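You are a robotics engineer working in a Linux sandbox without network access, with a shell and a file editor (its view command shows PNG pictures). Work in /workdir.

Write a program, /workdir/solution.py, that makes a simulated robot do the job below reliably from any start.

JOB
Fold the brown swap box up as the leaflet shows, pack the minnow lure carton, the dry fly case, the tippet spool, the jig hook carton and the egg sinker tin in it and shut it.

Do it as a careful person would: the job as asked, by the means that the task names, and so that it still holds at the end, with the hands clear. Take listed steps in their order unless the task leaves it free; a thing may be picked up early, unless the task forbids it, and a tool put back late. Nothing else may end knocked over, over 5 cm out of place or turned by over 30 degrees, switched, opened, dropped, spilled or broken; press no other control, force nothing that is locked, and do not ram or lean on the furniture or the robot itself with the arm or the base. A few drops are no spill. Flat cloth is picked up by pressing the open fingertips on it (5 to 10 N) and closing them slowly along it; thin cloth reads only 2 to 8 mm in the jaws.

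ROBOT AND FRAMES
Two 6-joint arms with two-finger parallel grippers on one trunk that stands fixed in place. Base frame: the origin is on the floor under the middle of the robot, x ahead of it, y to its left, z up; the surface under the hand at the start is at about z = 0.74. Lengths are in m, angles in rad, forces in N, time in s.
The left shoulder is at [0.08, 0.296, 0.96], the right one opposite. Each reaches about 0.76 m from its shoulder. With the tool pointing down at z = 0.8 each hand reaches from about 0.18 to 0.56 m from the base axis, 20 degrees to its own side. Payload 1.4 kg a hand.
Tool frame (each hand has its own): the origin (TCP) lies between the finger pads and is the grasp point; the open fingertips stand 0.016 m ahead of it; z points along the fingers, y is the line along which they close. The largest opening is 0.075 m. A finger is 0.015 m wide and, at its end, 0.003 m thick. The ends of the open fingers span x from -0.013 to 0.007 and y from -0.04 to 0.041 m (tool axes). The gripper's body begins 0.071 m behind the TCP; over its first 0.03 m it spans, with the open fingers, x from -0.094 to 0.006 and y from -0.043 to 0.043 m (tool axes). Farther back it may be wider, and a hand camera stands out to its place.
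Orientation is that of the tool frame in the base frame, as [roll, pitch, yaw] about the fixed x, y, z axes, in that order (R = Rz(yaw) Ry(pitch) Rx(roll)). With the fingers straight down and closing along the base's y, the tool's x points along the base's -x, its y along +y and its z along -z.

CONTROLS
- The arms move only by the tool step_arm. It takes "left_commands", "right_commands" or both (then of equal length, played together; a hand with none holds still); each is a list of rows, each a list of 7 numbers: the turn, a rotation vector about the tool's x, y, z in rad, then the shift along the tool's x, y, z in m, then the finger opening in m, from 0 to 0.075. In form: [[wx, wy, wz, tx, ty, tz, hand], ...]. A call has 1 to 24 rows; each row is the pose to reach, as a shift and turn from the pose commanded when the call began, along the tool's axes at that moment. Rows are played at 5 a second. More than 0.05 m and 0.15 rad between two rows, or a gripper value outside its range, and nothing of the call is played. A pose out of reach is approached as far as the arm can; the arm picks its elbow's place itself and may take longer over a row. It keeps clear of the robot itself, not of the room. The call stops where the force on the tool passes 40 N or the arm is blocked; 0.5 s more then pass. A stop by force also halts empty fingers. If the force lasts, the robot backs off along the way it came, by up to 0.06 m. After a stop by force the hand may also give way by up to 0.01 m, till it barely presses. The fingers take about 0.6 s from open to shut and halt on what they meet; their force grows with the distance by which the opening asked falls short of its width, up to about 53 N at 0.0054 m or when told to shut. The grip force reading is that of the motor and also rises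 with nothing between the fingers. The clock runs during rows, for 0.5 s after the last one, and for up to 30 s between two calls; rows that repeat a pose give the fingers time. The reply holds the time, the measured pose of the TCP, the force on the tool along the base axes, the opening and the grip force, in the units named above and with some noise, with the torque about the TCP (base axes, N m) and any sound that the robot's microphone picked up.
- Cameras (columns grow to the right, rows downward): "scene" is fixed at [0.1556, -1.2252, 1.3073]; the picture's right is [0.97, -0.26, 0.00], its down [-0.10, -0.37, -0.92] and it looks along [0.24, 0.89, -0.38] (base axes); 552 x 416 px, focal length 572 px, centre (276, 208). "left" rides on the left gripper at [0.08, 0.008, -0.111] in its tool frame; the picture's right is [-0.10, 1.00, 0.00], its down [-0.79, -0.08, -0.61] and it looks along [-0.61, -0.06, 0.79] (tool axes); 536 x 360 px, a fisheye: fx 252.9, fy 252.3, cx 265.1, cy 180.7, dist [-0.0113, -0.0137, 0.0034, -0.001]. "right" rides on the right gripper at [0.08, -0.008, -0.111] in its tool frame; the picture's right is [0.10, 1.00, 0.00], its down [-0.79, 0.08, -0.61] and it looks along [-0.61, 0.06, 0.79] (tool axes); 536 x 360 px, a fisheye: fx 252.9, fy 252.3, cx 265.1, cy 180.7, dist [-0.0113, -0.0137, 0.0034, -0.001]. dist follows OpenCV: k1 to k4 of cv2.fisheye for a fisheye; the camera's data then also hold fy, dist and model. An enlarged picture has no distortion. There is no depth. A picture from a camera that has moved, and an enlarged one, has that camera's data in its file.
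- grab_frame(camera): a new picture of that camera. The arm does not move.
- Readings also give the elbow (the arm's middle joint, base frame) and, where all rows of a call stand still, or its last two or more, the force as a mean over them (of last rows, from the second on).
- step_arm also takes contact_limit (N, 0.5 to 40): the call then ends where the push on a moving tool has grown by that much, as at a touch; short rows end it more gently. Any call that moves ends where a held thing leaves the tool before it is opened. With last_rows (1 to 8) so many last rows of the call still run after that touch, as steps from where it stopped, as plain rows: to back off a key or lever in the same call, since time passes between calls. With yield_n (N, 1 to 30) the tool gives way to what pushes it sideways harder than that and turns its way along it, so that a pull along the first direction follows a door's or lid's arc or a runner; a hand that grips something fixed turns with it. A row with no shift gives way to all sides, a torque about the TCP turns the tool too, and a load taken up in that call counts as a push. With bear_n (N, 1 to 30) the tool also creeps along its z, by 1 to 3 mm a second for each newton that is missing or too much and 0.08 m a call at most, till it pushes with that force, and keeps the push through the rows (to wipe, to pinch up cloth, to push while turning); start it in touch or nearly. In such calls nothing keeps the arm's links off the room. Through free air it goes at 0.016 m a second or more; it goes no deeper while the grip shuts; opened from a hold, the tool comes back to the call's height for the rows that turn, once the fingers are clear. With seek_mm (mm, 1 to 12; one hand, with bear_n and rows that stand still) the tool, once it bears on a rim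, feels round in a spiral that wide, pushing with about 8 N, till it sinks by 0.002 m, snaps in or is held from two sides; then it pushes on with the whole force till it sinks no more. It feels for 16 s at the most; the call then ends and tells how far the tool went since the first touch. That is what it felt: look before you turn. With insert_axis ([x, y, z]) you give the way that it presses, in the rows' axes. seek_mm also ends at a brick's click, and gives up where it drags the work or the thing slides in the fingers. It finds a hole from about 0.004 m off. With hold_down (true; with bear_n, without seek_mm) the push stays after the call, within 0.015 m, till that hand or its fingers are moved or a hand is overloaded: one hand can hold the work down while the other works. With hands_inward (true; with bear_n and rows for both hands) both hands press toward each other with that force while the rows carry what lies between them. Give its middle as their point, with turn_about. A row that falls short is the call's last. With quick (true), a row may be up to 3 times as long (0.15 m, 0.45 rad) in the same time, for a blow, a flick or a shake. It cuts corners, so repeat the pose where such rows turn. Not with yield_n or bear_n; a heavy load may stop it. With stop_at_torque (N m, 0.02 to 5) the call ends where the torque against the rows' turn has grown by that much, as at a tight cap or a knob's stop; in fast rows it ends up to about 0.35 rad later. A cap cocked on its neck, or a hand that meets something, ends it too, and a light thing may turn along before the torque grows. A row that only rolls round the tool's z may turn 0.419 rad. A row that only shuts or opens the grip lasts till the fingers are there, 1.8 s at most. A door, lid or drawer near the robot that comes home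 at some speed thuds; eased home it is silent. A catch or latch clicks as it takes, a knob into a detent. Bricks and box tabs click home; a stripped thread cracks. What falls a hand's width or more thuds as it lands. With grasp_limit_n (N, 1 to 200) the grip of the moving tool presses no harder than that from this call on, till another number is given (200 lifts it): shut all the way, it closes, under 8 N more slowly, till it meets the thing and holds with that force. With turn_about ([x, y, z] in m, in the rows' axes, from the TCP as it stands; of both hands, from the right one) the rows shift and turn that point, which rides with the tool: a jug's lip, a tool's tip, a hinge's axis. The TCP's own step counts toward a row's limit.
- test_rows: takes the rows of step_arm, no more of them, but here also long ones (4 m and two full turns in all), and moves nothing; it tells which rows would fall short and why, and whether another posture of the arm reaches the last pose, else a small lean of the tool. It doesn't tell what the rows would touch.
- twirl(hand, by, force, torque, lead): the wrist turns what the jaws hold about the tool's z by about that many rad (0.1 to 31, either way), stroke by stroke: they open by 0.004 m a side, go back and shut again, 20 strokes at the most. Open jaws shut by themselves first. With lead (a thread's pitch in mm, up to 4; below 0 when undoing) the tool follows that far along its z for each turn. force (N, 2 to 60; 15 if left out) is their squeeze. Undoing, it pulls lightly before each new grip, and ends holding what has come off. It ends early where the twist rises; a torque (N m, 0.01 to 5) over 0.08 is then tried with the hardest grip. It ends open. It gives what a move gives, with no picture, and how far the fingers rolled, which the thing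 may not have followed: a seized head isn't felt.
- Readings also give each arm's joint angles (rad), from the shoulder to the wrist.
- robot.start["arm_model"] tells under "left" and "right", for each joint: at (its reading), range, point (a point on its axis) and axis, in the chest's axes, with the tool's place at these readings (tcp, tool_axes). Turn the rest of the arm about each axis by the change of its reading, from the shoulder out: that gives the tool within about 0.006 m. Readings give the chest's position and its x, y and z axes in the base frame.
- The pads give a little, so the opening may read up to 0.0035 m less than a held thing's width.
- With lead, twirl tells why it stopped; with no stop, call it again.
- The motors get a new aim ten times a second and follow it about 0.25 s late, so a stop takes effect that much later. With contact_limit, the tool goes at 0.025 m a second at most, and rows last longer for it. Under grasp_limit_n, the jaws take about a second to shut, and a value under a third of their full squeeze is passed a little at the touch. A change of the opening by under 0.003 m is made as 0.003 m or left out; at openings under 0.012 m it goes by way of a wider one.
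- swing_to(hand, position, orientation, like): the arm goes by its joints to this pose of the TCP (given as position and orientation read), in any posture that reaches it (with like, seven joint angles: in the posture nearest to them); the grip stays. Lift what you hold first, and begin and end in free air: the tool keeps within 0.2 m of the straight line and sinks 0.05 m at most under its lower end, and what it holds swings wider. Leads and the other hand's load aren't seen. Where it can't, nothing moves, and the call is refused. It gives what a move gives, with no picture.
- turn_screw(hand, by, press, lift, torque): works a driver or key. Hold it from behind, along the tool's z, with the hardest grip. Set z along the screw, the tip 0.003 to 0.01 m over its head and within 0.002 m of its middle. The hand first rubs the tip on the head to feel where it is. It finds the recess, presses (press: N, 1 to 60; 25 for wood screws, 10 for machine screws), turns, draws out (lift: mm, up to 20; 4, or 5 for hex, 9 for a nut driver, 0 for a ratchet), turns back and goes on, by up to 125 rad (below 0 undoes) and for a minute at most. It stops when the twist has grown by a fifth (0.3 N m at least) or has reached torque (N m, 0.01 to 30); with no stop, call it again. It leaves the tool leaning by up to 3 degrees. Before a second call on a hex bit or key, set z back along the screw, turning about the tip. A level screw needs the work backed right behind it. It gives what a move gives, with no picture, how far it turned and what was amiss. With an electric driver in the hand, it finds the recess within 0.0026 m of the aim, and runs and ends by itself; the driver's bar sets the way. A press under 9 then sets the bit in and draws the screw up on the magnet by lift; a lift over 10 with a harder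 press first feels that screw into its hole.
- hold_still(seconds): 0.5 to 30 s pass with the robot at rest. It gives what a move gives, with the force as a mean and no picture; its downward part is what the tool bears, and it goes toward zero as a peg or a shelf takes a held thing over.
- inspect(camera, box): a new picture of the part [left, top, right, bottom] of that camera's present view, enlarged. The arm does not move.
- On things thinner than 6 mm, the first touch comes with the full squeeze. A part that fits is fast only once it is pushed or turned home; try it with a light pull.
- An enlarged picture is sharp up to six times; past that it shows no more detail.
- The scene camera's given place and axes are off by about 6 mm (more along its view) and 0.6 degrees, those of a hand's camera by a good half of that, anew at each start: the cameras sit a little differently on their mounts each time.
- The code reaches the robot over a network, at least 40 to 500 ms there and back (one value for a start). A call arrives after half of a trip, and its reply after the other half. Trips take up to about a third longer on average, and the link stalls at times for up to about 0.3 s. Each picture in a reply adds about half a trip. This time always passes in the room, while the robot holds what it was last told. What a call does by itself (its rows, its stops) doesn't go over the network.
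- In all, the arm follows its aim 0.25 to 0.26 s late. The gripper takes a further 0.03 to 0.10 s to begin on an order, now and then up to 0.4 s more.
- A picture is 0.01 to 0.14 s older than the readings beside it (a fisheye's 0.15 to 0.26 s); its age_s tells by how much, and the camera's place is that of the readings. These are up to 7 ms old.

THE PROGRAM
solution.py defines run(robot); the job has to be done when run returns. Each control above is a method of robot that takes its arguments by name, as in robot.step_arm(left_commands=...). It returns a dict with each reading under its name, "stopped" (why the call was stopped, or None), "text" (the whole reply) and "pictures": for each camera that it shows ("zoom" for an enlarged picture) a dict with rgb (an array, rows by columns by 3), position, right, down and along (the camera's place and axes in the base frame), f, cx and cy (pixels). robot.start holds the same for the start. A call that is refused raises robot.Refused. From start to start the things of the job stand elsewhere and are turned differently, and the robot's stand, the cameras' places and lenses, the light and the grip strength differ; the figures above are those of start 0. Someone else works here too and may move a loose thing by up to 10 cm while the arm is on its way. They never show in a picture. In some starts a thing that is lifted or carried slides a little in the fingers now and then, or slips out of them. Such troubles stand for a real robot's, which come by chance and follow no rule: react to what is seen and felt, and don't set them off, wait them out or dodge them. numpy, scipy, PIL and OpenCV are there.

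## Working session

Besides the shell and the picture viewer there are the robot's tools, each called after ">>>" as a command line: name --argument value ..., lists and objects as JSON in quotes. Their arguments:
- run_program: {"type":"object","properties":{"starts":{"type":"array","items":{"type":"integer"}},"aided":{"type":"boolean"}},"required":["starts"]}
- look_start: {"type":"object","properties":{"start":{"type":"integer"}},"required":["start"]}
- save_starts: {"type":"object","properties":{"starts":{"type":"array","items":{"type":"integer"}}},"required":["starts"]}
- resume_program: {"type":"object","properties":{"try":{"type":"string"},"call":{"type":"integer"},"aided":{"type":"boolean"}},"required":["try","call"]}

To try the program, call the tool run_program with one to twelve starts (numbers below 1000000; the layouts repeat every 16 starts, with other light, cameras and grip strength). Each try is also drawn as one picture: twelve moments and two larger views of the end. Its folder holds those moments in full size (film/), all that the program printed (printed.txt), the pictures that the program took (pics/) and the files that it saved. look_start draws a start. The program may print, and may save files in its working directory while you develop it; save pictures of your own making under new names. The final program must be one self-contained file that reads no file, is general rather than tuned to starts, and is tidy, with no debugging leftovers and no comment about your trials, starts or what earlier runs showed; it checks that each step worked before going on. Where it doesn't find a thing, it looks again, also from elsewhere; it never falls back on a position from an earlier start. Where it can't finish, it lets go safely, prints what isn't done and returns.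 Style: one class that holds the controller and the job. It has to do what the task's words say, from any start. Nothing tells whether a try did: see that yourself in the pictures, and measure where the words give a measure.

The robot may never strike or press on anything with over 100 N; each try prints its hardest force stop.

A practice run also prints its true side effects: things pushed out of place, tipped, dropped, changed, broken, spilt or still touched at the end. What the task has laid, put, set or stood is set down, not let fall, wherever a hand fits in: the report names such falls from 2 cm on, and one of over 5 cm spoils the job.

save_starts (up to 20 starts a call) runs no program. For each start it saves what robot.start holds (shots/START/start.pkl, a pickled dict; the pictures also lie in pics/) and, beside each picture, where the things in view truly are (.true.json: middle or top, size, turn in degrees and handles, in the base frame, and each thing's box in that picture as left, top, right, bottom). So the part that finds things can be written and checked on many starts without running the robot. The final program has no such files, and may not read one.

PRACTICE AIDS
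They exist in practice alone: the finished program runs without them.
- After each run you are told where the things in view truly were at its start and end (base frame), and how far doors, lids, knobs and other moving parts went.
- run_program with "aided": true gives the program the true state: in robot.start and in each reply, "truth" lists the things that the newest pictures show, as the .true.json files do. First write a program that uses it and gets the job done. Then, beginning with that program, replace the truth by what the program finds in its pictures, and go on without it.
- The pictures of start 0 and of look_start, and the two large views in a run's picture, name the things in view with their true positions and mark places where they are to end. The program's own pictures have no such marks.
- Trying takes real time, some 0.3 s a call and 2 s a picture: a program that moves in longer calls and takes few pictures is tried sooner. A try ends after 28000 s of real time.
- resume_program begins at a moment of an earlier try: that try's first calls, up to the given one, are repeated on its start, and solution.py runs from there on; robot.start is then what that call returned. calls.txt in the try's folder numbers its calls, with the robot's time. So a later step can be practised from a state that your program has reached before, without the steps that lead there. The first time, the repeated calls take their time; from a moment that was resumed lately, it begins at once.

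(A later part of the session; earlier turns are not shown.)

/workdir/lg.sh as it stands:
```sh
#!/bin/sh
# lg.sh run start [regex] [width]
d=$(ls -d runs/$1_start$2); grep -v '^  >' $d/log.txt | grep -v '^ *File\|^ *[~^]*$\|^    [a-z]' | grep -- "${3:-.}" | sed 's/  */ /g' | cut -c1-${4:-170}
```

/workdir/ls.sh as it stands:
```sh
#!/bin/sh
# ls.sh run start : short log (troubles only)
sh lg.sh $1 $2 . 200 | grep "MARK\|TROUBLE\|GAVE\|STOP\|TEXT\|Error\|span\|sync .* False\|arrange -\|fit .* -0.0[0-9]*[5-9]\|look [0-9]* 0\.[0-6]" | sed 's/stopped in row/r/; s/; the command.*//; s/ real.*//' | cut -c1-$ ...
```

>>> run_program --starts '[9,25,26,21,39,17,18,30,24,47]' --aided true

```text
start 9: the program ran to its end; ended at 1553 s after 924 calls; force stops 0; side effects: none; picture: runs/057_start9/film.png
truly, at the start (base frame, m): brown swap box middle [0.35, -0.24, 0.741], turned -180.0 degrees; minnow lure carton middle [0.462, 0.062, 0.76], turned -98.0 degrees; brown swap box inside top [0.35, -0.242, 0.743], turned -180.0 degrees; dry fly case middle [0.383, 0.114, 0.757], turned -98.0 degrees; tippet spool middle [0.227, 0.169, 0.756], turned 90.0 degrees; jig hook carton middle [0.371, 0.023, 0.757], turned -98.0 degrees; egg sinker tin middle [0.216, 0.003, 0.758], turned 136.0 degrees; swap goods board middle [0.358, 0.077, 0.744], turned -98.0 degrees; brown swap box front wall middle [0.35, -0.137, 0.741], turned to -0.0 degrees (shut 90.0, open 0.0); brown swap box wall top middle [0.35, -0.112, 0.741], turned to -0.0 degrees (shut 90.0, open 0.0); brown swap box inner wall middle [0.35, -0.088, 0.741], turned to 0.0 degrees (shut 90.0, open 0.0); brown swap box right side middle [0.227, -0.24, 0.741], turned to 0.0 degrees (shut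 90.0, open 0.0); brown swap box right front ear middle [0.227, -0.135, 0.741], turned to -0.0 degrees (shut 90.0, open 0.0); brown swap box left side middle [0.473, -0.24, 0.741], turned to 0.0 degrees (shut 90.0, open 0.0); brown swap box back wall middle [0.35, -0.344, 0.741], turned to -0.0 degrees (shut 90.0, open 0.0); brown swap box left front ear middle [0.473, -0.135, 0.741], turned to -0.0 degrees (shut 90.0, open 0.0)
truly, at the end (base frame, m): brown swap box middle [0.384, -0.176, 0.741], turned 171.0 degrees; brown swap box inside top [0.384, -0.177, 0.743], turned 171.0 degrees; brown swap box back wall middle [0.37, -0.257, 0.763], turned to 87.0 degrees (shut 90.0, open 0.0); brown swap box right back ear middle [0.295, -0.24, 0.763], turned to 89.3 degrees (shut 90.0, open 0.0); brown swap box lid middle [0.383, -0.183, 0.784], turned to 93.0 degrees (shut 90.0, open 0.0); brown swap box right lid wing middle [0.287, -0.164, 0.768], turned to 87.6 degrees (shut 90.0, open 0.0); brown swap box right side middle [0.284, -0.159, 0.763], turned to 89.2 degrees (shut 90.0, open 0.0); brown swap box left side middle [0.484, -0.192, 0.763], turned to 89.1 degrees (shut 90.0, open 0.0); brown swap box wall top middle [0.397, -0.098, 0.785], turned to 79.6 degrees (shut 90.0, open 0.0); brown swap box lid flap middle [0.396, -0.106, 0.767], turned to 86.5 degrees (shut 90.0, open 0.0); swap goods board middle [0.358, 0.077, 0.744], turned -98.0 degrees; brown swap box inner wall middle [0.396, -0.102, 0.765], turned to 99.3 degrees (shut 90.0, open 0.0); brown swap box right front ear middle [0.323, -0.086, 0.763], turned to 89.5 degrees (shut 90.0, open 0.0); box leaflet middle [0.666, -0.287, 0.873], turned -85.0 degrees; brown swap box front wall middle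 [0.397, -0.095, 0.763], turned to 89.4 degrees (shut 90.0, open 0.0)
truly, parts that move: brown swap box front wall turns from 90 (shut) to 0 (open) degrees: -0 at the start, -0.4 to 91.5 on the way, 89.4 at the end; brown swap box wall top turns from 90 (shut) to 0 (open) degrees: -0 at the start, -0 to 97.1 on the way, 79.6 at the end; brown swap box inner wall turns from 90 (shut) to 0 (open) degrees: 0 at the start, 0 to 107.3 on the way, 99.3 at the end; brown swap box right side turns from 90 (shut) to 0 (open) degrees: 0 at the start, 0 to 141 on the way, 89.2 at the end; brown swap box right front ear turns from 90 (shut) to 0 (open) degrees: -0 at the start, -14 to 156.4 on the way, 89.5 at the end; brown swap box left side turns from 90 (shut) to 0 (open) degrees: 0 at the start, 0 to 142.2 on the way, 89.1 at the end; brown swap box back wall turns from 90 (shut) to 0 (open) degrees: -0 at the start, -0 to 90.7 on the way, 87 at the end; brown swap box left front ear turns from 90 (shut) to 0 (open) degrees: -0 at the start, -17.6 to 152.9 on the way, 89.8 at the end

start 25: the program ran to its end; ended at 1705 s after 910 calls; force stops 1, the hardest at 41 N; side effects: none; picture: runs/057_start25/film.png
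truly, at the start (base frame, m): brown swap box middle [0.35, -0.24, 0.741], turned -180.0 degrees; minnow lure carton middle [0.462, 0.062, 0.76], turned -98.0 degrees; brown swap box inside top [0.35, -0.242, 0.743], turned -180.0 degrees; dry fly case middle [0.383, 0.114, 0.757], turned -98.0 degrees; tippet spool middle [0.227, 0.169, 0.756], turned 90.0 degrees; jig hook carton middle [0.371, 0.023, 0.757], turned -98.0 degrees; egg sinker tin middle [0.216, 0.003, 0.758], turned 136.0 degrees; brown swap box front wall middle [0.35, -0.137, 0.741], turned to -0.0 degrees (shut 90.0, open 0.0); brown swap box right side middle [0.227, -0.24, 0.741], turned to 0.0 degrees (shut 90.0, open 0.0); brown swap box wall top middle [0.35, -0.112, 0.741], turned to -0.0 degrees (shut 90.0, open 0.0); brown swap box back wall middle [0.35, -0.344, 0.741], turned to -0.0 degrees (shut 90.0, open 0.0); brown swap box right front ear middle [0.227, -0.135, 0.741], turned to -0.0 degrees (shut 90.0, open 0.0); brown swap box inner wall middle [0.35, -0.088, 0.741], turned to 0.0 degrees (shut 90.0, open 0.0); brown swap box left side middle [0.473, -0.24, 0.741], turned to 0.0 degrees (shut 90.0, open 0.0); brown swap box right back ear middle [0.227, -0.343, 0.741], turned to 0.0 degrees (shut 90.0, open 0.0); brown swap box left front ear middle [0.473, -0.135, 0.741], turned to -0.0 degrees (shut 90.0, open 0.0)
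truly, at the end (base frame, m): brown swap box middle [0.383, -0.178, 0.741], turned 170.0 degrees; brown swap box inside top [0.383, -0.18, 0.743], turned 170.0 degrees; brown swap box back wall middle [0.369, -0.26, 0.763], turned to 87.0 degrees (shut 90.0, open 0.0); brown swap box right back ear middle [0.293, -0.242, 0.763], turned to 89.3 degrees (shut 90.0, open 0.0); brown swap box lid middle [0.382, -0.185, 0.785], turned to 92.8 degrees (shut 90.0, open 0.0); brown swap box right lid wing middle [0.287, -0.166, 0.768], turned to 87.9 degrees (shut 90.0, open 0.0); brown swap box right side middle [0.283, -0.161, 0.763], turned to 89.3 degrees (shut 90.0, open 0.0); brown swap box left side middle [0.484, -0.196, 0.763], turned to 89.1 degrees (shut 90.0, open 0.0); brown swap box wall top middle [0.397, -0.101, 0.785], turned to 81.5 degrees (shut 90.0, open 0.0); brown swap box lid flap middle [0.396, -0.109, 0.768], turned to 86.6 degrees (shut 90.0, open 0.0); swap goods board middle [0.356, 0.075, 0.744], turned -97.0 degrees; brown swap box inner wall middle [0.396, -0.105, 0.764], turned to 97.4 degrees (shut 90.0, open 0.0); brown swap box right front ear middle [0.324, -0.088, 0.763], turned to 89.5 degrees (shut 90.0, open 0.0); box leaflet middle [0.666, -0.287, 0.873], turned -85.0 degrees; brown swap box front wall middle [0.398, -0.098, 0.763], turned to 89.4 degrees (shut 90.0, open 0.0)
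truly, parts that move: brown swap box front wall turns from 90 (shut) to 0 (open) degrees: -0 at the start, -1.3 to 90.9 on the way, 89.4 at the end; brown swap box right side turns from 90 (shut) to 0 (open) degrees: 0 at the start, 0 to 139.3 on the way, 89.3 at the end; brown swap box wall top turns from 90 (shut) to 0 (open) degrees: -0 at the start, -0.1 to 96.5 on the way, 81.5 at the end; brown swap box back wall turns from 90 (shut) to 0 (open) degrees: -0 at the start, -0 to 90.6 on the way, 87 at the end; brown swap box right front ear turns from 90 (shut) to 0 (open) degrees: -0 at the start, -10.5 to 153.7 on the way, 89.5 at the end; brown swap box inner wall turns from 90 (shut) to 0 (open) degrees: 0 at the start, 0 to 107 on the way, 97.4 at the end; brown swap box left side turns from 90 (shut) to 0 (open) degrees: 0 at the start, 0 to 143.9 on the way, 89.1 at the end; brown swap box right back ear turns from 90 (shut) to 0 (open) degrees: 0 at the start, -10.4 to 150.3 on the way, 89.3 at the end

start 26: the program ran to its end; ended at 2362 s after 1142 calls; force stops 0; side effects: none; picture: runs/057_start26/film.png
truly, at the start (base frame, m): brown swap box middle [0.35, -0.19, 0.741], turned -180.0 degrees; minnow lure carton middle [0.455, 0.13, 0.76], turned -90.0 degrees; brown swap box inside top [0.35, -0.192, 0.743], turned -180.0 degrees; dry fly case middle [0.37, 0.17, 0.757], turned -90.0 degrees; tippet spool middle [0.452, 0.041, 0.757], turned 84.0 degrees; jig hook carton middle [0.37, 0.078, 0.757], turned -90.0 degrees; egg sinker tin middle [0.266, 0.142, 0.758], turned 81.0 degrees; brown swap box front wall middle [0.35, -0.087, 0.741], turned to -0.0 degrees (shut 90.0, open 0.0); brown swap box wall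 top middle [0.35, -0.062, 0.741], turned to -0.0 degrees (shut 90.0, open 0.0); brown swap box inner wall middle [0.35, -0.038, 0.741], turned to 0.0 degrees (shut 90.0, open 0.0); brown swap box right front ear middle [0.227, -0.085, 0.741], turned to -0.0 degrees (shut 90.0, open 0.0); brown swap box right side middle [0.227, -0.19, 0.741], turned to 0.0 degrees (shut 90.0, open 0.0); brown swap box left front ear middle [0.473, -0.085, 0.741], turned to -0.0 degrees (shut 90.0, open 0.0); brown swap box back wall middle [0.35, -0.294, 0.741], turned to -0.0 degrees (shut 90.0, open 0.0); brown swap box left side middle [0.473, -0.19, 0.741], turned to 0.0 degrees (shut 90.0, open 0.0); brown swap box right back ear middle [0.227, -0.293, 0.741], turned to 0.0 degrees (shut 90.0, open 0.0)
truly, at the end (base frame, m): brown swap box middle [0.361, -0.18, 0.741], turned 172.0 degrees; minnow lure carton middle [0.428, -0.184, 0.755], turned -97.0 degrees; brown swap box inside top [0.361, -0.182, 0.743], turned 172.0 degrees; dry fly case middle [0.371, -0.16, 0.752], turned -97.0 degrees; tippet spool middle [0.303, -0.202, 0.752], turned -36.0 degrees; jig hook carton middle [0.305, -0.141, 0.762], turned -99.0 degrees; egg sinker tin middle [0.366, -0.221, 0.753], turned 79.0 degrees; brown swap box lid flap middle [0.334, -0.362, 0.914], turned to 65.3 degrees (shut 90.0, open 0.0); brown swap box lid middle [0.339, -0.333, 0.834], turned to 20.9 degrees (shut 90.0, open 0.0); brown swap box right lid wing middle [0.244, -0.306, 0.845], turned to 87.5 degrees (shut 90.0, open 0.0); brown swap box left lid wing middle [0.437, -0.334, 0.845], turned to 88.5 degrees (shut 90.0, open 0.0); brown swap box back wall middle [0.347, -0.277, 0.755], turned to 38.3 degrees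 (shut 90.0, open 0.0); brown swap box right back ear middle [0.273, -0.245, 0.763], turned to 92.1 degrees (shut 90.0, open 0.0); brown swap box left back ear middle [0.426, -0.269, 0.763], turned to 89.0 degrees (shut 90.0, open 0.0); brown swap box right side middle [0.26, -0.165, 0.763], turned to 89.3 degrees (shut 90.0, open 0.0); brown swap box left side middle [0.462, -0.195, 0.763], turned to 88.7 degrees (shut 90.0, open 0.0)
truly, parts that move: brown swap box front wall turns from 90 (shut) to 0 (open) degrees: -0 at the start, -0.7 to 91.1 on the way, 89.4 at the end; brown swap box wall top turns from 90 (shut) to 0 (open) degrees: -0 at the start, -0 to 97.4 on the way, 80.4 at the end; brown swap box inner wall turns from 90 (shut) to 0 (open) degrees: 0 at the start, 0 to 107.2 on the way, 98.5 at the end; brown swap box right front ear turns from 90 (shut) to 0 (open) degrees: -0 at the start, -10.5 to 155.4 on the way, 89.5 at the end; brown swap box right side turns from 90 (shut) to 0 (open) degrees: 0 at the start, 0 to 139.4 on the way, 89.3 at the end; brown swap box left front ear turns from 90 (shut) to 0 (open) degrees: -0 at the start, -17.1 to 148.8 on the way, 89.6 at the end; brown swap box back wall turns from 90 (shut) to 0 (open) degrees: -0 at the start, -0.2 to 90.7 on the way, 38.3 at the end; brown swap box left side turns from 90 (shut) to 0 (open) degrees: 0 at the start, 0 to 142.1 on the way, 88.7 at the end

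start 21: the program ran to its end; ended at 1410 s after 828 calls; force stops 0; side effects: none; picture: runs/057_start21/film.png
truly, at the start (base frame, m): brown swap box middle [0.5, -0.14, 0.741], turned -180.0 degrees; minnow lure carton middle [0.618, 0.172, 0.76], turned -89.0 degrees; brown swap box inside top [0.5, -0.142, 0.743], turned -180.0 degrees; dry fly case middle [0.532, 0.21, 0.757], turned -89.0 degrees; tippet spool middle [0.403, 0.249, 0.757], turned -157.0 degrees; jig hook carton middle [0.534, 0.118, 0.757], turned -89.0 degrees; egg sinker tin middle [0.433, 0.094, 0.758], turned 47.0 degrees; brown swap box right side middle [0.377, -0.14, 0.741], turned to 0.0 degrees (shut 90.0, open 0.0); brown swap box right front ear middle [0.377, -0.035, 0.741], turned to -0.0 degrees (shut 90.0, open 0.0); brown swap box right back ear middle [0.377, -0.243, 0.741], turned to 0.0 degrees (shut 90.0, open 0.0); brown swap box front wall middle [0.5, -0.037, 0.741], turned to -0.0 degrees (shut 90.0, open 0.0); brown swap box back wall middle [0.5, -0.244, 0.741], turned to -0.0 degrees (shut 90.0, open 0.0); brown swap box wall top middle [0.5, -0.012, 0.741], turned to -0.0 degrees (shut 90.0, open 0.0); brown swap box right lid wing middle [0.387, -0.344, 0.741], turned to 0.0 degrees (shut 90.0, open 0.0); brown swap box inner wall middle [0.5, 0.012, 0.741], turned to 0.0 degrees (shut 90.0, open 0.0); swap goods board middle [0.513, 0.17, 0.744], turned -89.0 degrees
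truly, at the end (base frame, m): brown swap box middle [0.428, -0.09, 0.741], turned 180.0 degrees; brown swap box inside top [0.428, -0.092, 0.743], turned 180.0 degrees; brown swap box right back ear middle [0.351, -0.169, 0.763], turned to 89.3 degrees (shut 90.0, open 0.0); brown swap box back wall middle [0.428, -0.173, 0.763], turned to 87.0 degrees (shut 90.0, open 0.0); swap goods board middle [0.513, 0.17, 0.744], turned -89.0 degrees; brown swap box right lid wing middle [0.331, -0.095, 0.768], turned to 87.5 degrees (shut 90.0, open 0.0); brown swap box lid middle [0.428, -0.097, 0.784], turned to 93.1 degrees (shut 90.0, open 0.0); brown swap box right side middle [0.327, -0.09, 0.763], turned to 89.8 degrees (shut 90.0, open 0.0)
truly, parts that move: brown swap box right side turns from 90 (shut) to 0 (open) degrees: 0 at the start, 0 to 140.3 on the way, 89.8 at the end; brown swap box right front ear turns from 90 (shut) to 0 (open) degrees: -0 at the start, -12.4 to 157.7 on the way, 89.5 at the end; brown swap box right back ear turns from 90 (shut) to 0 (open) degrees: 0 at the start, -12.3 to 157.7 on the way, 89.3 at the end; brown swap box front wall turns from 90 (shut) to 0 (open) degrees: -0 at the start, -1 to 91.3 on the way, 89.4 at the end; brown swap box back wall turns from 90 (shut) to 0 (open) degrees: -0 at the start, -0 to 90.8 on the way, 87 at the end; brown swap box wall top turns from 90 (shut) to 0 (open) degrees: -0 at the start, -0 to 97.2 on the way, 81.7 at the end; brown swap box right lid wing turns from 90 (shut) to 0 (open) degrees: 0 at the start, -0.6 to 145 on the way, 87.5 at the end; brown swap box inner wall turns from 90 (shut) to 0 (open) degrees: 0 at the start, 0 to 108.6 on the way, 97.2 at the end

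start 39: the program ran to its end; ended at 1503 s after 869 calls; force stops 1, the hardest at 40 N; side effects: none; picture: runs/057_start39/film.png
truly, at the start (base frame, m): brown swap box middle [0.35, -0.24, 0.741], turned -180.0 degrees; minnow lure carton middle [0.454, 0.071, 0.76], turned -95.0 degrees; brown swap box inside top [0.35, -0.242, 0.743], turned -180.0 degrees; dry fly case middle [0.372, 0.118, 0.757], turned -95.0 degrees; tippet spool middle [0.208, 0.151, 0.756], turned -29.0 degrees; jig hook carton middle [0.365, 0.027, 0.757], turned -95.0 degrees; egg sinker tin middle [0.294, -0.01, 0.758], turned 167.0 degrees; swap goods board middle [0.349, 0.08, 0.744], turned -95.0 degrees; brown swap box front wall middle [0.35, -0.137, 0.741], turned to -0.0 degrees (shut 90.0, open 0.0); brown swap box wall top middle [0.35, -0.112, 0.741], turned to -0.0 degrees (shut 90.0, open 0.0); brown swap box left side middle [0.473, -0.24, 0.741], turned to 0.0 degrees (shut 90.0, open 0.0); brown swap box inner wall middle [0.35, -0.088, 0.741], turned to 0.0 degrees (shut 90.0, open 0.0); brown swap box back wall middle [0.35, -0.344, 0.741], turned to -0.0 degrees (shut 90.0, open 0.0); brown swap box left front ear middle [0.473, -0.135, 0.741], turned to -0.0 degrees (shut 90.0, open 0.0); brown swap box right side middle [0.227, -0.24, 0.741], turned to 0.0 degrees (shut 90.0, open 0.0); brown swap box right front ear middle [0.227, -0.135, 0.741], turned to -0.0 degrees (shut 90.0, open 0.0)
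truly, at the end (base frame, m): brown swap box middle [0.382, -0.169, 0.741], turned 170.0 degrees; brown swap box inside top [0.382, -0.171, 0.743], turned 170.0 degrees; brown swap box back wall middle [0.368, -0.251, 0.763], turned to 87.0 degrees (shut 90.0, open 0.0); brown swap box right back ear middle [0.292, -0.233, 0.763], turned to 89.3 degrees (shut 90.0, open 0.0); brown swap box lid middle [0.381, -0.176, 0.785], turned to 92.8 degrees (shut 90.0, open 0.0); brown swap box right lid wing middle [0.285, -0.156, 0.768], turned to 87.8 degrees (shut 90.0, open 0.0); brown swap box right side middle [0.282, -0.152, 0.763], turned to 89.3 degrees (shut 90.0, open 0.0); brown swap box left side middle [0.483, -0.187, 0.763], turned to 89.1 degrees (shut 90.0, open 0.0); swap goods board middle [0.349, 0.075, 0.744], turned -93.0 degrees; brown swap box wall top middle [0.396, -0.092, 0.785], turned to 82.1 degrees (shut 90.0, open 0.0); brown swap box lid flap middle [0.395, -0.1, 0.768], turned to 86.6 degrees (shut 90.0, open 0.0); box leaflet middle [0.652, -0.261, 0.873], turned -97.0 degrees; brown swap box inner wall middle [0.395, -0.096, 0.764], turned to 96.9 degrees (shut 90.0, open 0.0); brown swap box right front ear middle [0.322, -0.079, 0.763], turned to 89.5 degrees (shut 90.0, open 0.0); brown swap box front wall middle [0.397, -0.089, 0.763], turned to 89.4 degrees (shut 90.0, open 0.0)
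truly, parts that move: brown swap box front wall turns from 90 (shut) to 0 (open) degrees: -0 at the start, -0.6 to 90.8 on the way, 89.4 at the end; brown swap box wall top turns from 90 (shut) to 0 (open) degrees: -0 at the start, -0 to 97.3 on the way, 82.1 at the end; brown swap box left side turns from 90 (shut) to 0 (open) degrees: 0 at the start, 0 to 144 on the way, 89.1 at the end; brown swap box inner wall turns from 90 (shut) to 0 (open) degrees: 0 at the start, 0 to 106.1 on the way, 96.9 at the end; brown swap box back wall turns from 90 (shut) to 0 (open) degrees: -0 at the start, -0 to 90.7 on the way, 87 at the end; brown swap box left front ear turns from 90 (shut) to 0 (open) degrees: -0 at the start, -22.5 to 153.9 on the way, 90 at the end; brown swap box right side turns from 90 (shut) to 0 (open) degrees: 0 at the start, 0 to 141.8 on the way, 89.3 at the end; brown swap box right front ear turns from 90 (shut) to 0 (open) degrees: -0 at the start, -16.6 to 154.5 on the way, 89.5 at the end

start 17: the program ran to its end; ended at 1464 s after 897 calls; force stops 0; side effects: none; picture: runs/057_start17/film.png
truly, at the start (base frame, m): brown swap box middle [0.5, -0.24, 0.741], turned -180.0 degrees; minnow lure carton middle [0.605, 0.08, 0.76], turned -90.0 degrees; brown swap box inside top [0.5, -0.242, 0.743], turned -180.0 degrees; dry fly case middle [0.52, 0.12, 0.757], turned -90.0 degrees; tippet spool middle [0.373, 0.18, 0.756], turned 121.0 degrees; jig hook carton middle [0.52, 0.028, 0.757], turned -90.0 degrees; egg sinker tin middle [0.409, 0.077, 0.758], turned -174.0 degrees; brown swap box right front ear middle [0.377, -0.135, 0.741], turned to -0.0 degrees (shut 90.0, open 0.0); brown swap box right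 side middle [0.377, -0.24, 0.741], turned to 0.0 degrees (shut 90.0, open 0.0); swap goods board middle [0.5, 0.08, 0.744], turned -90.0 degrees; brown swap box front wall middle [0.5, -0.137, 0.741], turned to -0.0 degrees (shut 90.0, open 0.0); brown swap box wall top middle [0.5, -0.112, 0.741], turned to -0.0 degrees (shut 90.0, open 0.0); brown swap box inner wall middle [0.5, -0.088, 0.741], turned to 0.0 degrees (shut 90.0, open 0.0); brown swap box right back ear middle [0.377, -0.343, 0.741], turned to 0.0 degrees (shut 90.0, open 0.0); brown swap box back wall middle [0.5, -0.344, 0.741], turned to -0.0 degrees (shut 90.0, open 0.0); brown swap box left front ear middle [0.623, -0.135, 0.741], turned to -0.0 degrees (shut 90.0, open 0.0)
truly, at the end (base frame, m): brown swap box middle [0.415, -0.2, 0.741], turned 165.0 degrees; brown swap box inside top [0.415, -0.201, 0.743], turned 165.0 degrees; brown swap box back wall middle [0.393, -0.279, 0.763], turned to 87.0 degrees (shut 90.0, open 0.0); brown swap box right back ear middle [0.32, -0.255, 0.763], turned to 89.4 degrees (shut 90.0, open 0.0); brown swap box left back ear middle [0.469, -0.296, 0.763], turned to 89.3 degrees (shut 90.0, open 0.0); brown swap box lid middle [0.413, -0.207, 0.785], turned to 92.8 degrees (shut 90.0, open 0.0); brown swap box right lid wing middle [0.32, -0.178, 0.768], turned to 87.7 degrees (shut 90.0, open 0.0); brown swap box right side middle [0.317, -0.173, 0.763], turned to 90.3 degrees (shut 90.0, open 0.0); brown swap box left lid wing middle [0.508, -0.229, 0.768], turned to 87.3 degrees (shut 90.0, open 0.0); brown swap box left side middle [0.513, -0.226, 0.763], turned to 89.1 degrees (shut 90.0, open 0.0); brown swap box wall top middle [0.436, -0.124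, 0.785], turned to 81.8 degrees (shut 90.0, open 0.0); brown swap box lid flap middle [0.434, -0.132, 0.768], turned to 86.6 degrees (shut 90.0, open 0.0); brown swap box inner wall middle [0.435, -0.127, 0.764], turned to 97.2 degrees (shut 90.0, open 0.0); brown swap box right front ear middle [0.364, -0.104, 0.763], turned to 89.6 degrees (shut 90.0, open 0.0); brown swap box front wall middle [0.437, -0.121, 0.763], turned to 89.4 degrees (shut 90.0, open 0.0)
truly, parts that move: brown swap box right front ear turns from 90 (shut) to 0 (open) degrees: -0 at the start, -10.9 to 155 on the way, 89.6 at the end; brown swap box right side turns from 90 (shut) to 0 (open) degrees: 0 at the start, 0 to 139.5 on the way, 90.3 at the end; brown swap box front wall turns from 90 (shut) to 0 (open) degrees: -0 at the start, -1.2 to 91 on the way, 89.4 at the end; brown swap box wall top turns from 90 (shut) to 0 (open) degrees: -0 at the start, -0.1 to 97.5 on the way, 81.8 at the end; brown swap box inner wall turns from 90 (shut) to 0 (open) degrees: 0 at the start, 0 to 106.6 on the way, 97.2 at the end; brown swap box right back ear turns from 90 (shut) to 0 (open) degrees: 0 at the start, -10.8 to 152.4 on the way, 89.4 at the end; brown swap box back wall turns from 90 (shut) to 0 (open) degrees: -0 at the start, -0.5 to 90.6 on the way, 87 at the end; brown swap box left front ear turns from 90 (shut) to 0 (open) degrees: -0 at the start, -22.3 to 151.8 on the way, 89.5 at the end

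start 18: the program ran to its end; ended at 1658 s after 838 calls; force stops 1, the hardest at 40 N; side effects: none; picture: runs/057_start18/film.png
truly, at the start (base frame, m): brown swap box middle [0.35, -0.09, 0.741], turned -180.0 degrees; minnow lure carton middle [0.469, 0.232, 0.76], turned -86.0 degrees; brown swap box inside top [0.35, -0.092, 0.743], turned -180.0 degrees; dry fly case middle [0.382, 0.267, 0.757], turned -86.0 degrees; tippet spool middle [0.298, 0.292, 0.757], turned 106.0 degrees; jig hook carton middle [0.388, 0.175, 0.757], turned -86.0 degrees; egg sinker tin middle [0.462, 0.125, 0.755], turned -76.0 degrees; swap goods board middle [0.364, 0.225, 0.744], turned -86.0 degrees; brown swap box right front ear middle [0.227, 0.015, 0.741], turned to -0.0 degrees (shut 90.0, open 0.0); brown swap box right side middle [0.227, -0.09, 0.741], turned to 0.0 degrees (shut 90.0, open 0.0); brown swap box front wall middle [0.35, 0.013, 0.741], turned to -0.0 degrees (shut 90.0, open 0.0); brown swap box wall top middle [0.35, 0.038, 0.741], turned to -0.0 degrees (shut 90.0, open 0.0); brown swap box inner wall middle [0.35, 0.062, 0.741], turned to 0.0 degrees (shut 90.0, open 0.0); brown swap box right back ear middle [0.227, -0.193, 0.741], turned to 0.0 degrees (shut 90.0, open 0.0); brown swap box back wall middle [0.35, -0.194, 0.741], turned to -0.0 degrees (shut 90.0, open 0.0); brown swap box left front ear middle [0.473, 0.015, 0.741], turned to -0.0 degrees (shut 90.0, open 0.0)
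truly, at the end (base frame, m): brown swap box middle [0.41, -0.11, 0.741], turned 179.0 degrees; brown swap box inside top [0.41, -0.112, 0.743], turned 179.0 degrees; swap goods board middle [0.364, 0.225, 0.744], turned -86.0 degrees; brown swap box right back ear middle [0.331, -0.187, 0.762], turned to 89.4 degrees (shut 90.0, open 0.0); brown swap box back wall middle [0.408, -0.193, 0.763], turned to 87.0 degrees (shut 90.0, open 0.0); brown swap box right lid wing middle [0.312, -0.112, 0.768], turned to 87.8 degrees (shut 90.0, open 0.0); brown swap box lid middle [0.41, -0.117, 0.785], turned to 92.9 degrees (shut 90.0, open 0.0); brown swap box right side middle [0.309, -0.108, 0.763], turned to 91.1 degrees (shut 90.0, open 0.0)
truly, parts that move: brown swap box right front ear turns from 90 (shut) to 0 (open) degrees: -0 at the start, -12.1 to 156.9 on the way, 89.6 at the end; brown swap box right side turns from 90 (shut) to 0 (open) degrees: 0 at the start, 0 to 140.1 on the way, 91.1 at the end; brown swap box front wall turns from 90 (shut) to 0 (open) degrees: -0 at the start, -1.1 to 90.9 on the way, 89.4 at the end; brown swap box wall top turns from 90 (shut) to 0 (open) degrees: -0 at the start, -0 to 97.3 on the way, 82.2 at the end; brown swap box inner wall turns from 90 (shut) to 0 (open) degrees: 0 at the start, 0 to 108.4 on the way, 96.8 at the end; brown swap box right back ear turns from 90 (shut) to 0 (open) degrees: 0 at the start, -12.1 to 150.8 on the way, 89.4 at the end; brown swap box back wall turns from 90 (shut) to 0 (open) degrees: -0 at the start, -0.1 to 90.6 on the way, 87 at the end; brown swap box left front ear turns from 90 (shut) to 0 (open) degrees: -0 at the start, -22.1 to 150.5 on the way, 89.6 at the end

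start 30: the program ran to its end; ended at 1896 s after 1036 calls; force stops 0; side effects: none; picture: runs/057_start30/film.png
truly, at the start (base frame, m): brown swap box middle [0.45, -0.29, 0.741], turned -180.0 degrees; minnow lure carton middle [0.566, 0.007, 0.76], turned -100.0 degrees; brown swap box inside top [0.45, -0.292, 0.743], turned -180.0 degrees; dry fly case middle [0.488, 0.06, 0.757], turned -100.0 degrees; tippet spool middle [0.401, -0.023, 0.757], turned 109.0 degrees; jig hook carton middle [0.473, -0.031, 0.757], turned -100.0 degrees; egg sinker tin middle [0.313, 0.052, 0.755], turned 3.0 degrees; brown swap box right front ear middle [0.327, -0.185, 0.741], turned to -0.0 degrees (shut 90.0, open 0.0); brown swap box right side middle [0.327, -0.29, 0.741], turned to 0.0 degrees (shut 90.0, open 0.0); brown swap box front wall middle [0.45, -0.187, 0.741], turned to -0.0 degrees (shut 90.0, open 0.0); brown swap box wall top middle [0.45, -0.162, 0.741], turned to -0.0 degrees (shut 90.0, open 0.0); brown swap box inner wall middle [0.45, -0.138, 0.741], turned to 0.0 degrees (shut 90.0, open 0.0); brown swap box right back ear middle [0.327, -0.393, 0.741], turned to 0.0 degrees (shut 90.0, open 0.0); brown swap box back wall middle [0.45, -0.394, 0.741], turned to -0.0 degrees (shut 90.0, open 0.0); brown swap box left front ear middle [0.573, -0.185, 0.741], turned to -0.0 degrees (shut 90.0, open 0.0); brown swap box left side middle [0.573, -0.29, 0.741], turned to 0.0 degrees (shut 90.0, open 0.0)
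truly, at the end (base frame, m): brown swap box middle [0.398, -0.212, 0.741], turned 161.0 degrees; brown swap box inside top [0.398, -0.214, 0.743], turned 161.0 degrees; brown swap box back wall middle [0.372, -0.291, 0.763], turned to 87.0 degrees (shut 90.0, open 0.0); brown swap box right back ear middle [0.3, -0.262, 0.763], turned to 89.4 degrees (shut 90.0, open 0.0); brown swap box lid middle [0.396, -0.219, 0.784], turned to 92.9 degrees (shut 90.0, open 0.0); brown swap box right lid wing middle [0.304, -0.185, 0.768], turned to 87.7 degrees (shut 90.0, open 0.0); brown swap box right side middle [0.302, -0.18, 0.763], turned to 89.1 degrees (shut 90.0, open 0.0); brown swap box left lid wing middle [0.489, -0.247, 0.768], turned to 88.0 degrees (shut 90.0, open 0.0); brown swap box left side middle [0.495, -0.245, 0.763], turned to 89.1 degrees (shut 90.0, open 0.0); brown swap box wall top middle [0.423, -0.138, 0.785], turned to 79.2 degrees (shut 90.0, open 0.0); brown swap box lid flap middle [0.421, -0.146, 0.767], turned to 86.5 degrees (shut 90.0, open 0.0); brown swap box inner wall middle [0.422, -0.141, 0.765], turned to 99.7 degrees (shut 90.0, open 0.0); brown swap box right front ear middle [0.352, -0.114, 0.763], turned to 89.5 degrees (shut 90.0, open 0.0); brown swap box front wall middle [0.424, -0.135, 0.763], turned to 89.4 degrees (shut 90.0, open 0.0); brown swap box left front ear middle [0.494, -0.162, 0.763], turned to 89.5 degrees (shut 90.0, open 0.0)
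truly, parts that move: brown swap box right front ear turns from 90 (shut) to 0 (open) degrees: -0 at the start, -10.6 to 159.4 on the way, 89.5 at the end; brown swap box right side turns from 90 (shut) to 0 (open) degrees: 0 at the start, 0 to 139.4 on the way, 89.1 at the end; brown swap box front wall turns from 90 (shut) to 0 (open) degrees: -0 at the start, -0.4 to 91 on the way, 89.4 at the end; brown swap box wall top turns from 90 (shut) to 0 (open) degrees: -0 at the start, -0 to 92.9 on the way, 79.2 at the end; brown swap box inner wall turns from 90 (shut) to 0 (open) degrees: 0 at the start, 0 to 107.6 on the way, 99.7 at the end; brown swap box right back ear turns from 90 (shut) to 0 (open) degrees: 0 at the start, -10.5 to 144.1 on the way, 89.4 at the end; brown swap box back wall turns from 90 (shut) to 0 (open) degrees: -0 at the start, -0.6 to 90.6 on the way, 87 at the end; brown swap box left front ear turns from 90 (shut) to 0 (open) degrees: -0 at the start, -22.5 to 155.3 on the way, 89.5 at the end

start 24: the program ran to its end; ended at 948 s after 532 calls; force stops 1, the hardest at 40 N; side effects: none; picture: runs/057_start24/film.png
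truly, at the start (base frame, m): brown swap box middle [0.5, -0.24, 0.741], turned -180.0 degrees; minnow lure carton middle [0.606, 0.083, 0.76], turned -87.0 degrees; brown swap box inside top [0.5, -0.242, 0.743], turned -180.0 degrees; dry fly case middle [0.519, 0.118, 0.757], turned -87.0 degrees; tippet spool middle [0.438, 0.162, 0.757], turned 106.0 degrees; jig hook carton middle [0.524, 0.027, 0.757], turned -87.0 degrees; egg sinker tin middle [0.459, -0.011, 0.758], turned 98.0 degrees; brown swap box right front ear middle [0.377, -0.135, 0.741], turned to -0.0 degrees (shut 90.0, open 0.0); brown swap box right side middle [0.377, -0.24, 0.741], turned to 0.0 degrees (shut 90.0, open 0.0); brown swap box front wall middle [0.5, -0.137, 0.741], turned to -0.0 degrees (shut 90.0, open 0.0); brown swap box wall top middle [0.5, -0.112, 0.741], turned to -0.0 degrees (shut 90.0, open 0.0); brown swap box inner wall middle [0.5, -0.088, 0.741], turned to 0.0 degrees (shut 90.0, open 0.0); brown swap box right back ear middle [0.377, -0.343, 0.741], turned to 0.0 degrees (shut 90.0, open 0.0); swap goods board middle [0.501, 0.077, 0.744], turned -87.0 degrees; brown swap box back wall middle [0.5, -0.344, 0.741], turned to -0.0 degrees (shut 90.0, open 0.0); brown swap box left front ear middle [0.623, -0.135, 0.741], turned to -0.0 degrees (shut 90.0, open 0.0)
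truly, at the end (base frame, m): brown swap box middle [0.415, -0.179, 0.741], turned 131.0 degrees; minnow lure carton middle [0.606, 0.083, 0.76], turned -87.0 degrees; brown swap box inside top [0.414, -0.181, 0.743], turned 131.0 degrees; dry fly case middle [0.519, 0.118, 0.757], turned -87.0 degrees; tippet spool middle [0.438, 0.162, 0.757], turned 106.0 degrees; jig hook carton middle [0.524, 0.027, 0.757], turned -87.0 degrees; egg sinker tin middle [0.459, -0.011, 0.758], turned 98.0 degrees; brown swap box lid flap middle [0.227, -0.341, 0.867], turned to -1.3 degrees (shut 90.0, open 0.0); brown swap box left lid wing middle [0.35, -0.364, 0.817], turned to 88.3 degrees (shut 90.0, open 0.0); brown swap box lid middle [0.279, -0.297, 0.803], turned to 30.9 degrees (shut 90.0, open 0.0); brown swap box left back ear middle [0.407, -0.289, 0.763], turned to 91.7 degrees (shut 90.0, open 0.0); brown swap box right lid wing middle [0.204, -0.212, 0.805], turned to 0.8 degrees (shut 90.0, open 0.0); brown swap box back wall middle [0.337, -0.247, 0.746], turned to 12.3 degrees (shut 90.0, open 0.0); brown swap box left side middle [0.482, -0.257, 0.763], turned to 88.7 degrees (shut 90.0, open 0.0); brown swap box right back ear middle [0.305, -0.172, 0.763], turned to 89.2 degrees (shut 90.0, open 0.0); brown swap box left front ear middle [0.523, -0.185, 0.764], turned to 89.5 degrees (shut 90.0, open 0.0)
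truly, parts that move: brown swap box right front ear turns from 90 (shut) to 0 (open) degrees: -0 at the start, -20.9 to 155 on the way, 89.5 at the end; brown swap box right side turns from 90 (shut) to 0 (open) degrees: 0 at the start, 0 to 143.4 on the way, 89.5 at the end; brown swap box front wall turns from 90 (shut) to 0 (open) degrees: -0 at the start, -0.3 to 91 on the way, 89.4 at the end; brown swap box wall top turns from 90 (shut) to 0 (open) degrees: -0 at the start, -0 to 97.4 on the way, 79.6 at the end; brown swap box inner wall turns from 90 (shut) to 0 (open) degrees: 0 at the start, 0 to 108.1 on the way, 99.2 at the end; brown swap box right back ear turns from 90 (shut) to 0 (open) degrees: 0 at the start, -20.9 to 149.4 on the way, 89.2 at the end; brown swap box back wall turns from 90 (shut) to 0 (open) degrees: -0 at the start, -0.4 to 90.6 on the way, 12.3 at the end; brown swap box left front ear turns from 90 (shut) to 0 (open) degrees: -0 at the start, -22.9 to 159 on the way, 89.5 at the end

start 47: the program ran to its end; ended at 1364 s after 733 calls; force stops 1, the hardest at 40 N; side effects: none; picture: runs/057_start47/film.png
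truly, at the start (base frame, m): brown swap box middle [0.4, -0.09, 0.741], turned -180.0 degrees; minnow lure carton middle [0.505, 0.23, 0.76], turned -90.0 degrees; brown swap box inside top [0.4, -0.092, 0.743], turned -180.0 degrees; dry fly case middle [0.42, 0.27, 0.757], turned -90.0 degrees; tippet spool middle [0.49, 0.136, 0.757], turned 102.0 degrees; jig hook carton middle [0.42, 0.178, 0.757], turned -90.0 degrees; egg sinker tin middle [0.339, 0.27, 0.758], turned 23.0 degrees; swap goods board middle [0.4, 0.23, 0.744], turned -90.0 degrees; brown swap box right side middle [0.277, -0.09, 0.741], turned to 0.0 degrees (shut 90.0, open 0.0); brown swap box right front ear middle [0.277, 0.015, 0.741], turned to -0.0 degrees (shut 90.0, open 0.0); brown swap box inner wall middle [0.4, 0.062, 0.741], turned to 0.0 degrees (shut 90.0, open 0.0); brown swap box front wall middle [0.4, 0.013, 0.741], turned to -0.0 degrees (shut 90.0, open 0.0); brown swap box right back ear middle [0.277, -0.193, 0.741], turned to 0.0 degrees (shut 90.0, open 0.0); brown swap box wall top middle [0.4, 0.038, 0.741], turned to -0.0 degrees (shut 90.0, open 0.0); brown swap box back wall middle [0.4, -0.194, 0.741], turned to -0.0 degrees (shut 90.0, open 0.0); brown swap box right lid wing middle [0.287, -0.294, 0.741], turned to 0.0 degrees (shut 90.0, open 0.0)
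truly, at the end (base frame, m): brown swap box middle [0.415, -0.098, 0.741], turned -180.0 degrees; brown swap box inside top [0.415, -0.1, 0.743], turned -180.0 degrees; swap goods board middle [0.4, 0.23, 0.744], turned -90.0 degrees; brown swap box right back ear middle [0.339, -0.177, 0.763], turned to 89.4 degrees (shut 90.0, open 0.0); brown swap box back wall middle [0.416, -0.181, 0.763], turned to 87.0 degrees (shut 90.0, open 0.0); brown swap box right lid wing middle [0.318, -0.103, 0.768], turned to 87.6 degrees (shut 90.0, open 0.0); brown swap box lid middle [0.415, -0.105, 0.784], turned to 93.0 degrees (shut 90.0, open 0.0); brown swap box right side middle [0.314, -0.099, 0.763], turned to 90.3 degrees (shut 90.0, open 0.0)
truly, parts that move: brown swap box right side turns from 90 (shut) to 0 (open) degrees: 0 at the start, 0 to 137.7 on the way, 90.3 at the end; brown swap box right front ear turns from 90 (shut) to 0 (open) degrees: -0 at the start, -7 to 157.6 on the way, 89.6 at the end; brown swap box inner wall turns from 90 (shut) to 0 (open) degrees: 0 at the start, 0 to 108.7 on the way, 96.1 at the end; brown swap box front wall turns from 90 (shut) to 0 (open) degrees: -0 at the start, -0.5 to 90.9 on the way, 89.4 at the end; brown swap box right back ear turns from 90 (shut) to 0 (open) degrees: 0 at the start, -7 to 152.5 on the way, 89.4 at the end; brown swap box wall top turns from 90 (shut) to 0 (open) degrees: -0 at the start, -0 to 97.6 on the way, 82.9 at the end; brown swap box back wall turns from 90 (shut) to 0 (open) degrees: -0 at the start, -0 to 90.6 on the way, 87 at the end; brown swap box right lid wing turns from 90 (shut) to 0 (open) degrees: 0 at the start, -0.1 to 146.9 on the way, 87.6 at the end
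```

```bash
cd /workdir; cp -r src bak/src_057; for s in 9 25 26 21 39 17 18 30 24 47; do echo "=== $s"; sh ls.sh 057 $s; done
```

```text
=== 9
find 1 | fold_sides 240 | fold_ears 396 | 
# 450 TEXT ['heard: click, click']
fold_front 469 | fold_back 547 | fold_wings 610 | 
 remark arrange -0.006 [ 0.385 -0.177 -10. ]
 remark arrange -0.003 [ 0.385 -0.177 -10. ]
# 694 TEXT ["left hand out of reach, approached as far as the arm can: row 4 (row 4: the arm would meet the robot's body; short by
pack 820 | 
 look 0876 0.60 170/173 251/528 d 4 -1 -1 at 385 -179 -10 
shut 924 | 
=== 25
find 1 | fold_sides 238 | fold_ears 397 | 
# 447 STOP r 1 (left hand): the held thing left the tool
# 451 STOP r 2 (left hand): the held thing left the tool
# 455 STOP r 6 (left hand): the force on the tool passed its limit at 41 N (the readings
# 466 TEXT ['heard: click, click']
fold_front 485 | fold_back 544 | fold_wings 599 | 
 remark arrange -0.007 [ 0.385 -0.177 -10. ]
 remark arrange -0.005 [ 0.385 -0.177 -10. ]
# 689 STOP r 3 (left hand): the held thing left the tool
# 737 STOP r 3 (left hand): the held thing left the tool
# 758 STOP r 3 (left hand): the held thing left the tool
# 774 STOP r 3 (left hand): the held thing left the tool
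# 814 STOP r 3 (left hand): the held thing left the tool
pack 850 | shut 910 | 
=== 26
find 1 | 
 remark fit right -0.009
 remark fit right -0.008
fold_sides 243 | fold_ears 367 | 
# 413 STOP r 2 (left hand): the held thing left the tool
# 422 TEXT ['heard: click, click']
fold_front 441 | fold_back 508 | fold_wings 560 | 
 remark TROUBLE the jig hook carton is not in sight
 remark TROUBLE the jig hook carton is not in sight
 remark TROUBLE the jig hook carton is not in sight
GAVE UP

=== 21
find 1 | fold_sides 341 | fold_ears 414 | 
# 465 STOP r 2 (left hand): the held thing left the tool
# 474 TEXT ['heard: click, click']
fold_front 493 | fold_back 549 | fold_wings 606 | pack 767 | shut 828 | 
=== 39
find 1 | fold_sides 255 | fold_ears 384 | 
 look 0410 0.55 lead inf d 0 0 0 at 402 -246 -1 front 44/44
 look 0410 0.53 lead 184 span 110 d 0 0 0 at 402 -246 -1 front 44/44
 look 0414 0.60 lead 63 d 1 6 1 at 403 -240 -0 front 43/44
# 436 STOP r 1 (left hand): the held thing left the tool
# 440 STOP r 3 (left hand): the held thing left the tool
# 444 STOP r 7 (left hand): the force on the tool passed its limit at 40 N (the readings
# 455 TEXT ['heard: click, click']
fold_front 474 | fold_back 535 | 
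 look 0561 0.69 lead 19 d -2 2 0 at 397 -181 -50 back 46/46 lid 27/25
fold_wings 588 | 
 remark arrange -0.004 [ 0.385 -0.162 -10. ]
pack 756 | shut 869 | 
=== 17
find 1 | fold_sides 282 | fold_ears 408 | 
# 455 STOP r 1 (left hand): the held thing left the tool
# 460 STOP r 7 (left hand): the held thing left the tool
# 468 TEXT ['heard: click, click']
fold_front 491 | fold_back 568 | fold_wings 622 | 
 remark arrange -0.004 [ 0.385 -0.143 0. ]
pack 824 | shut 897 | 
=== 18
find 1 | fold_sides 250 | fold_ears 373 | 
# 420 STOP r 2 (left hand): the held thing left the tool
# 424 STOP r 7 (left hand): the force on the tool passed its limit at 40 N (the readings
# 435 TEXT ['heard: click, click']
fold_front 454 | fold_back 512 | fold_wings 570 | pack 775 | shut 838 | 
=== 30
find 1 | 
# 243 STOP r 7 (left hand): the arm was blocked (hand on something outside)
fold_sides 280 | fold_ears 408 | 
 remark arrange -0.005 [ 0.371 -0.207 -10. ]
# 458 STOP r 1 (left hand): the held thing left the tool
# 462 STOP r 3 (left hand): the held thing left the tool
 remark arrange -0.002 [ 0.385 -0.2 -10. ]
 remark fit left -0.006
# 537 TEXT ['heard: click, click']
fold_front 557 | fold_back 618 | fold_wings 670 | 
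 remark arrange -0.009 [ 0.385 -0.2 -10. ]
 remark arrange -0.006 [ 0.385 -0.2 -10. ]
 remark fit left -0.006
 remark fit left -0.006
 remark fit left -0.006
 remark fit left -0.005
 remark fit left -0.005
pack 960 | shut 1036 | 
=== 24
find 1 | 
# 171 STOP stopped (right hand): the force on the tool passed its limit at 40 N (the readings are fro
# 171 TEXT ['stopped (right hand): the force on the tool passed its limit at 40 N (the readings are from after the stop)
fold_sides 250 | fold_ears 321 | 
# 369 STOP r 1 (left hand): the held thing left the tool
# 374 STOP r 5 (left hand): the held thing left the tool
# 385 TEXT ['heard: click, click']
fold_front 404 | fold_back 470 | 
 look 0484 0.56 lead 3 d 0 0 0 at 410 -181 -50 back 48/46 lid 24/?
 look 0484 0.58 lead 8 span 110 d -13 -10 0 at 397 -191 -50 back 58/46 lid 12/?
 remark fit right -0.006
 look 0503 0.59 83/122 187/335 d 1 8 0 at 410 -176 -50 
 remark fit right -0.006
 look 0514 0.68 lead 3 d 2 -1 0 at 412 -176 -50 wingN 11/1
 look 0518 0.49 lead 6 d 0 0 0 at 412 -176 -50 wingN 11/1
 look 0518 0.50 lead 9 span 110 d 0 0 0 at 412 -176 -50 wingN 11/1
 look 0521 0.49 lead 10 d 0 0 0 at 412 -176 -50 wingN 11/1
 look 0521 0.49 lead 2 span 110 d 0 0 0 at 412 -176 -50 wingN 11/1
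 remark TROUBLE the box is not to be made out
 look 0527 0.53 lead 2 d 0 0 0 at 412 -176 -50 back 44/12 lid 13/31 wingN 11/1
 look 0527 0.49 lead 3 span 110 d 0 0 0 at 412 -176 -50 back 44/12 lid 13/31 wingN 11/1
 look 0528 0.43 lead 1 d 0 0 0 at 412 -176 -50 back 44/12 lid 13/31 wingN 11/1
 look 0528 0.43 lead 3 span 110 d 0 0 0 at 412 -176 -50 back 44/12 lid 13/31 wingN 11/1
 look 0529 0.50 lead 3 d 0 0 0 at 412 -176 -50 back 44/12 lid 13/31 wingN 11/1
 look 0529 0.50 lead 0 span 110 d 0 0 0 at 412 -176 -50 back 44/12 lid 13/31 wingN 11/1
 remark TROUBLE the box is not to be made out
 look 0530 0.51 lead 4 d 0 0 0 at 412 -176 -50 back 44/12 lid 13/31 wingN 11/1
 look 0530 0.55 lead 2 span 110 d 0 0 0 at 412 -176 -50 back 44/12 lid 13/31 wingN 11/1
 look 0531 0.50 lead 4 d 0 0 0 at 412 -176 -50 back 44/12 lid 13/31 wingN 11/1
 look 0531 0.45 lead 2 span 110 d 0 0 0 at 412 -176 -50 back 44/12 lid 13/31 wingN 11/1
 look 0532 0.55 lead 3 d 0 0 0 at 412 -176 -50 back 44/12 lid 13/31 wingN 11/1
 look 0532 0.54 lead 3 span 110 d 0 0 0 at 412 -176 -50 back 44/12 lid 13/31 wingN 11/1
 remark TROUBLE the box is not to be made out
GAVE UP

=== 47
find 1 | fold_sides 234 | fold_ears 303 | 
# 351 STOP r 2 (left hand): the held thing left the tool
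# 355 STOP r 7 (left hand): the force on the tool passed its limit at 40 N (the readings
# 363 TEXT ['heard: click, click']
fold_front 383 | fold_back 450 | fold_wings 511 | pack 670 | shut 733 | 
```

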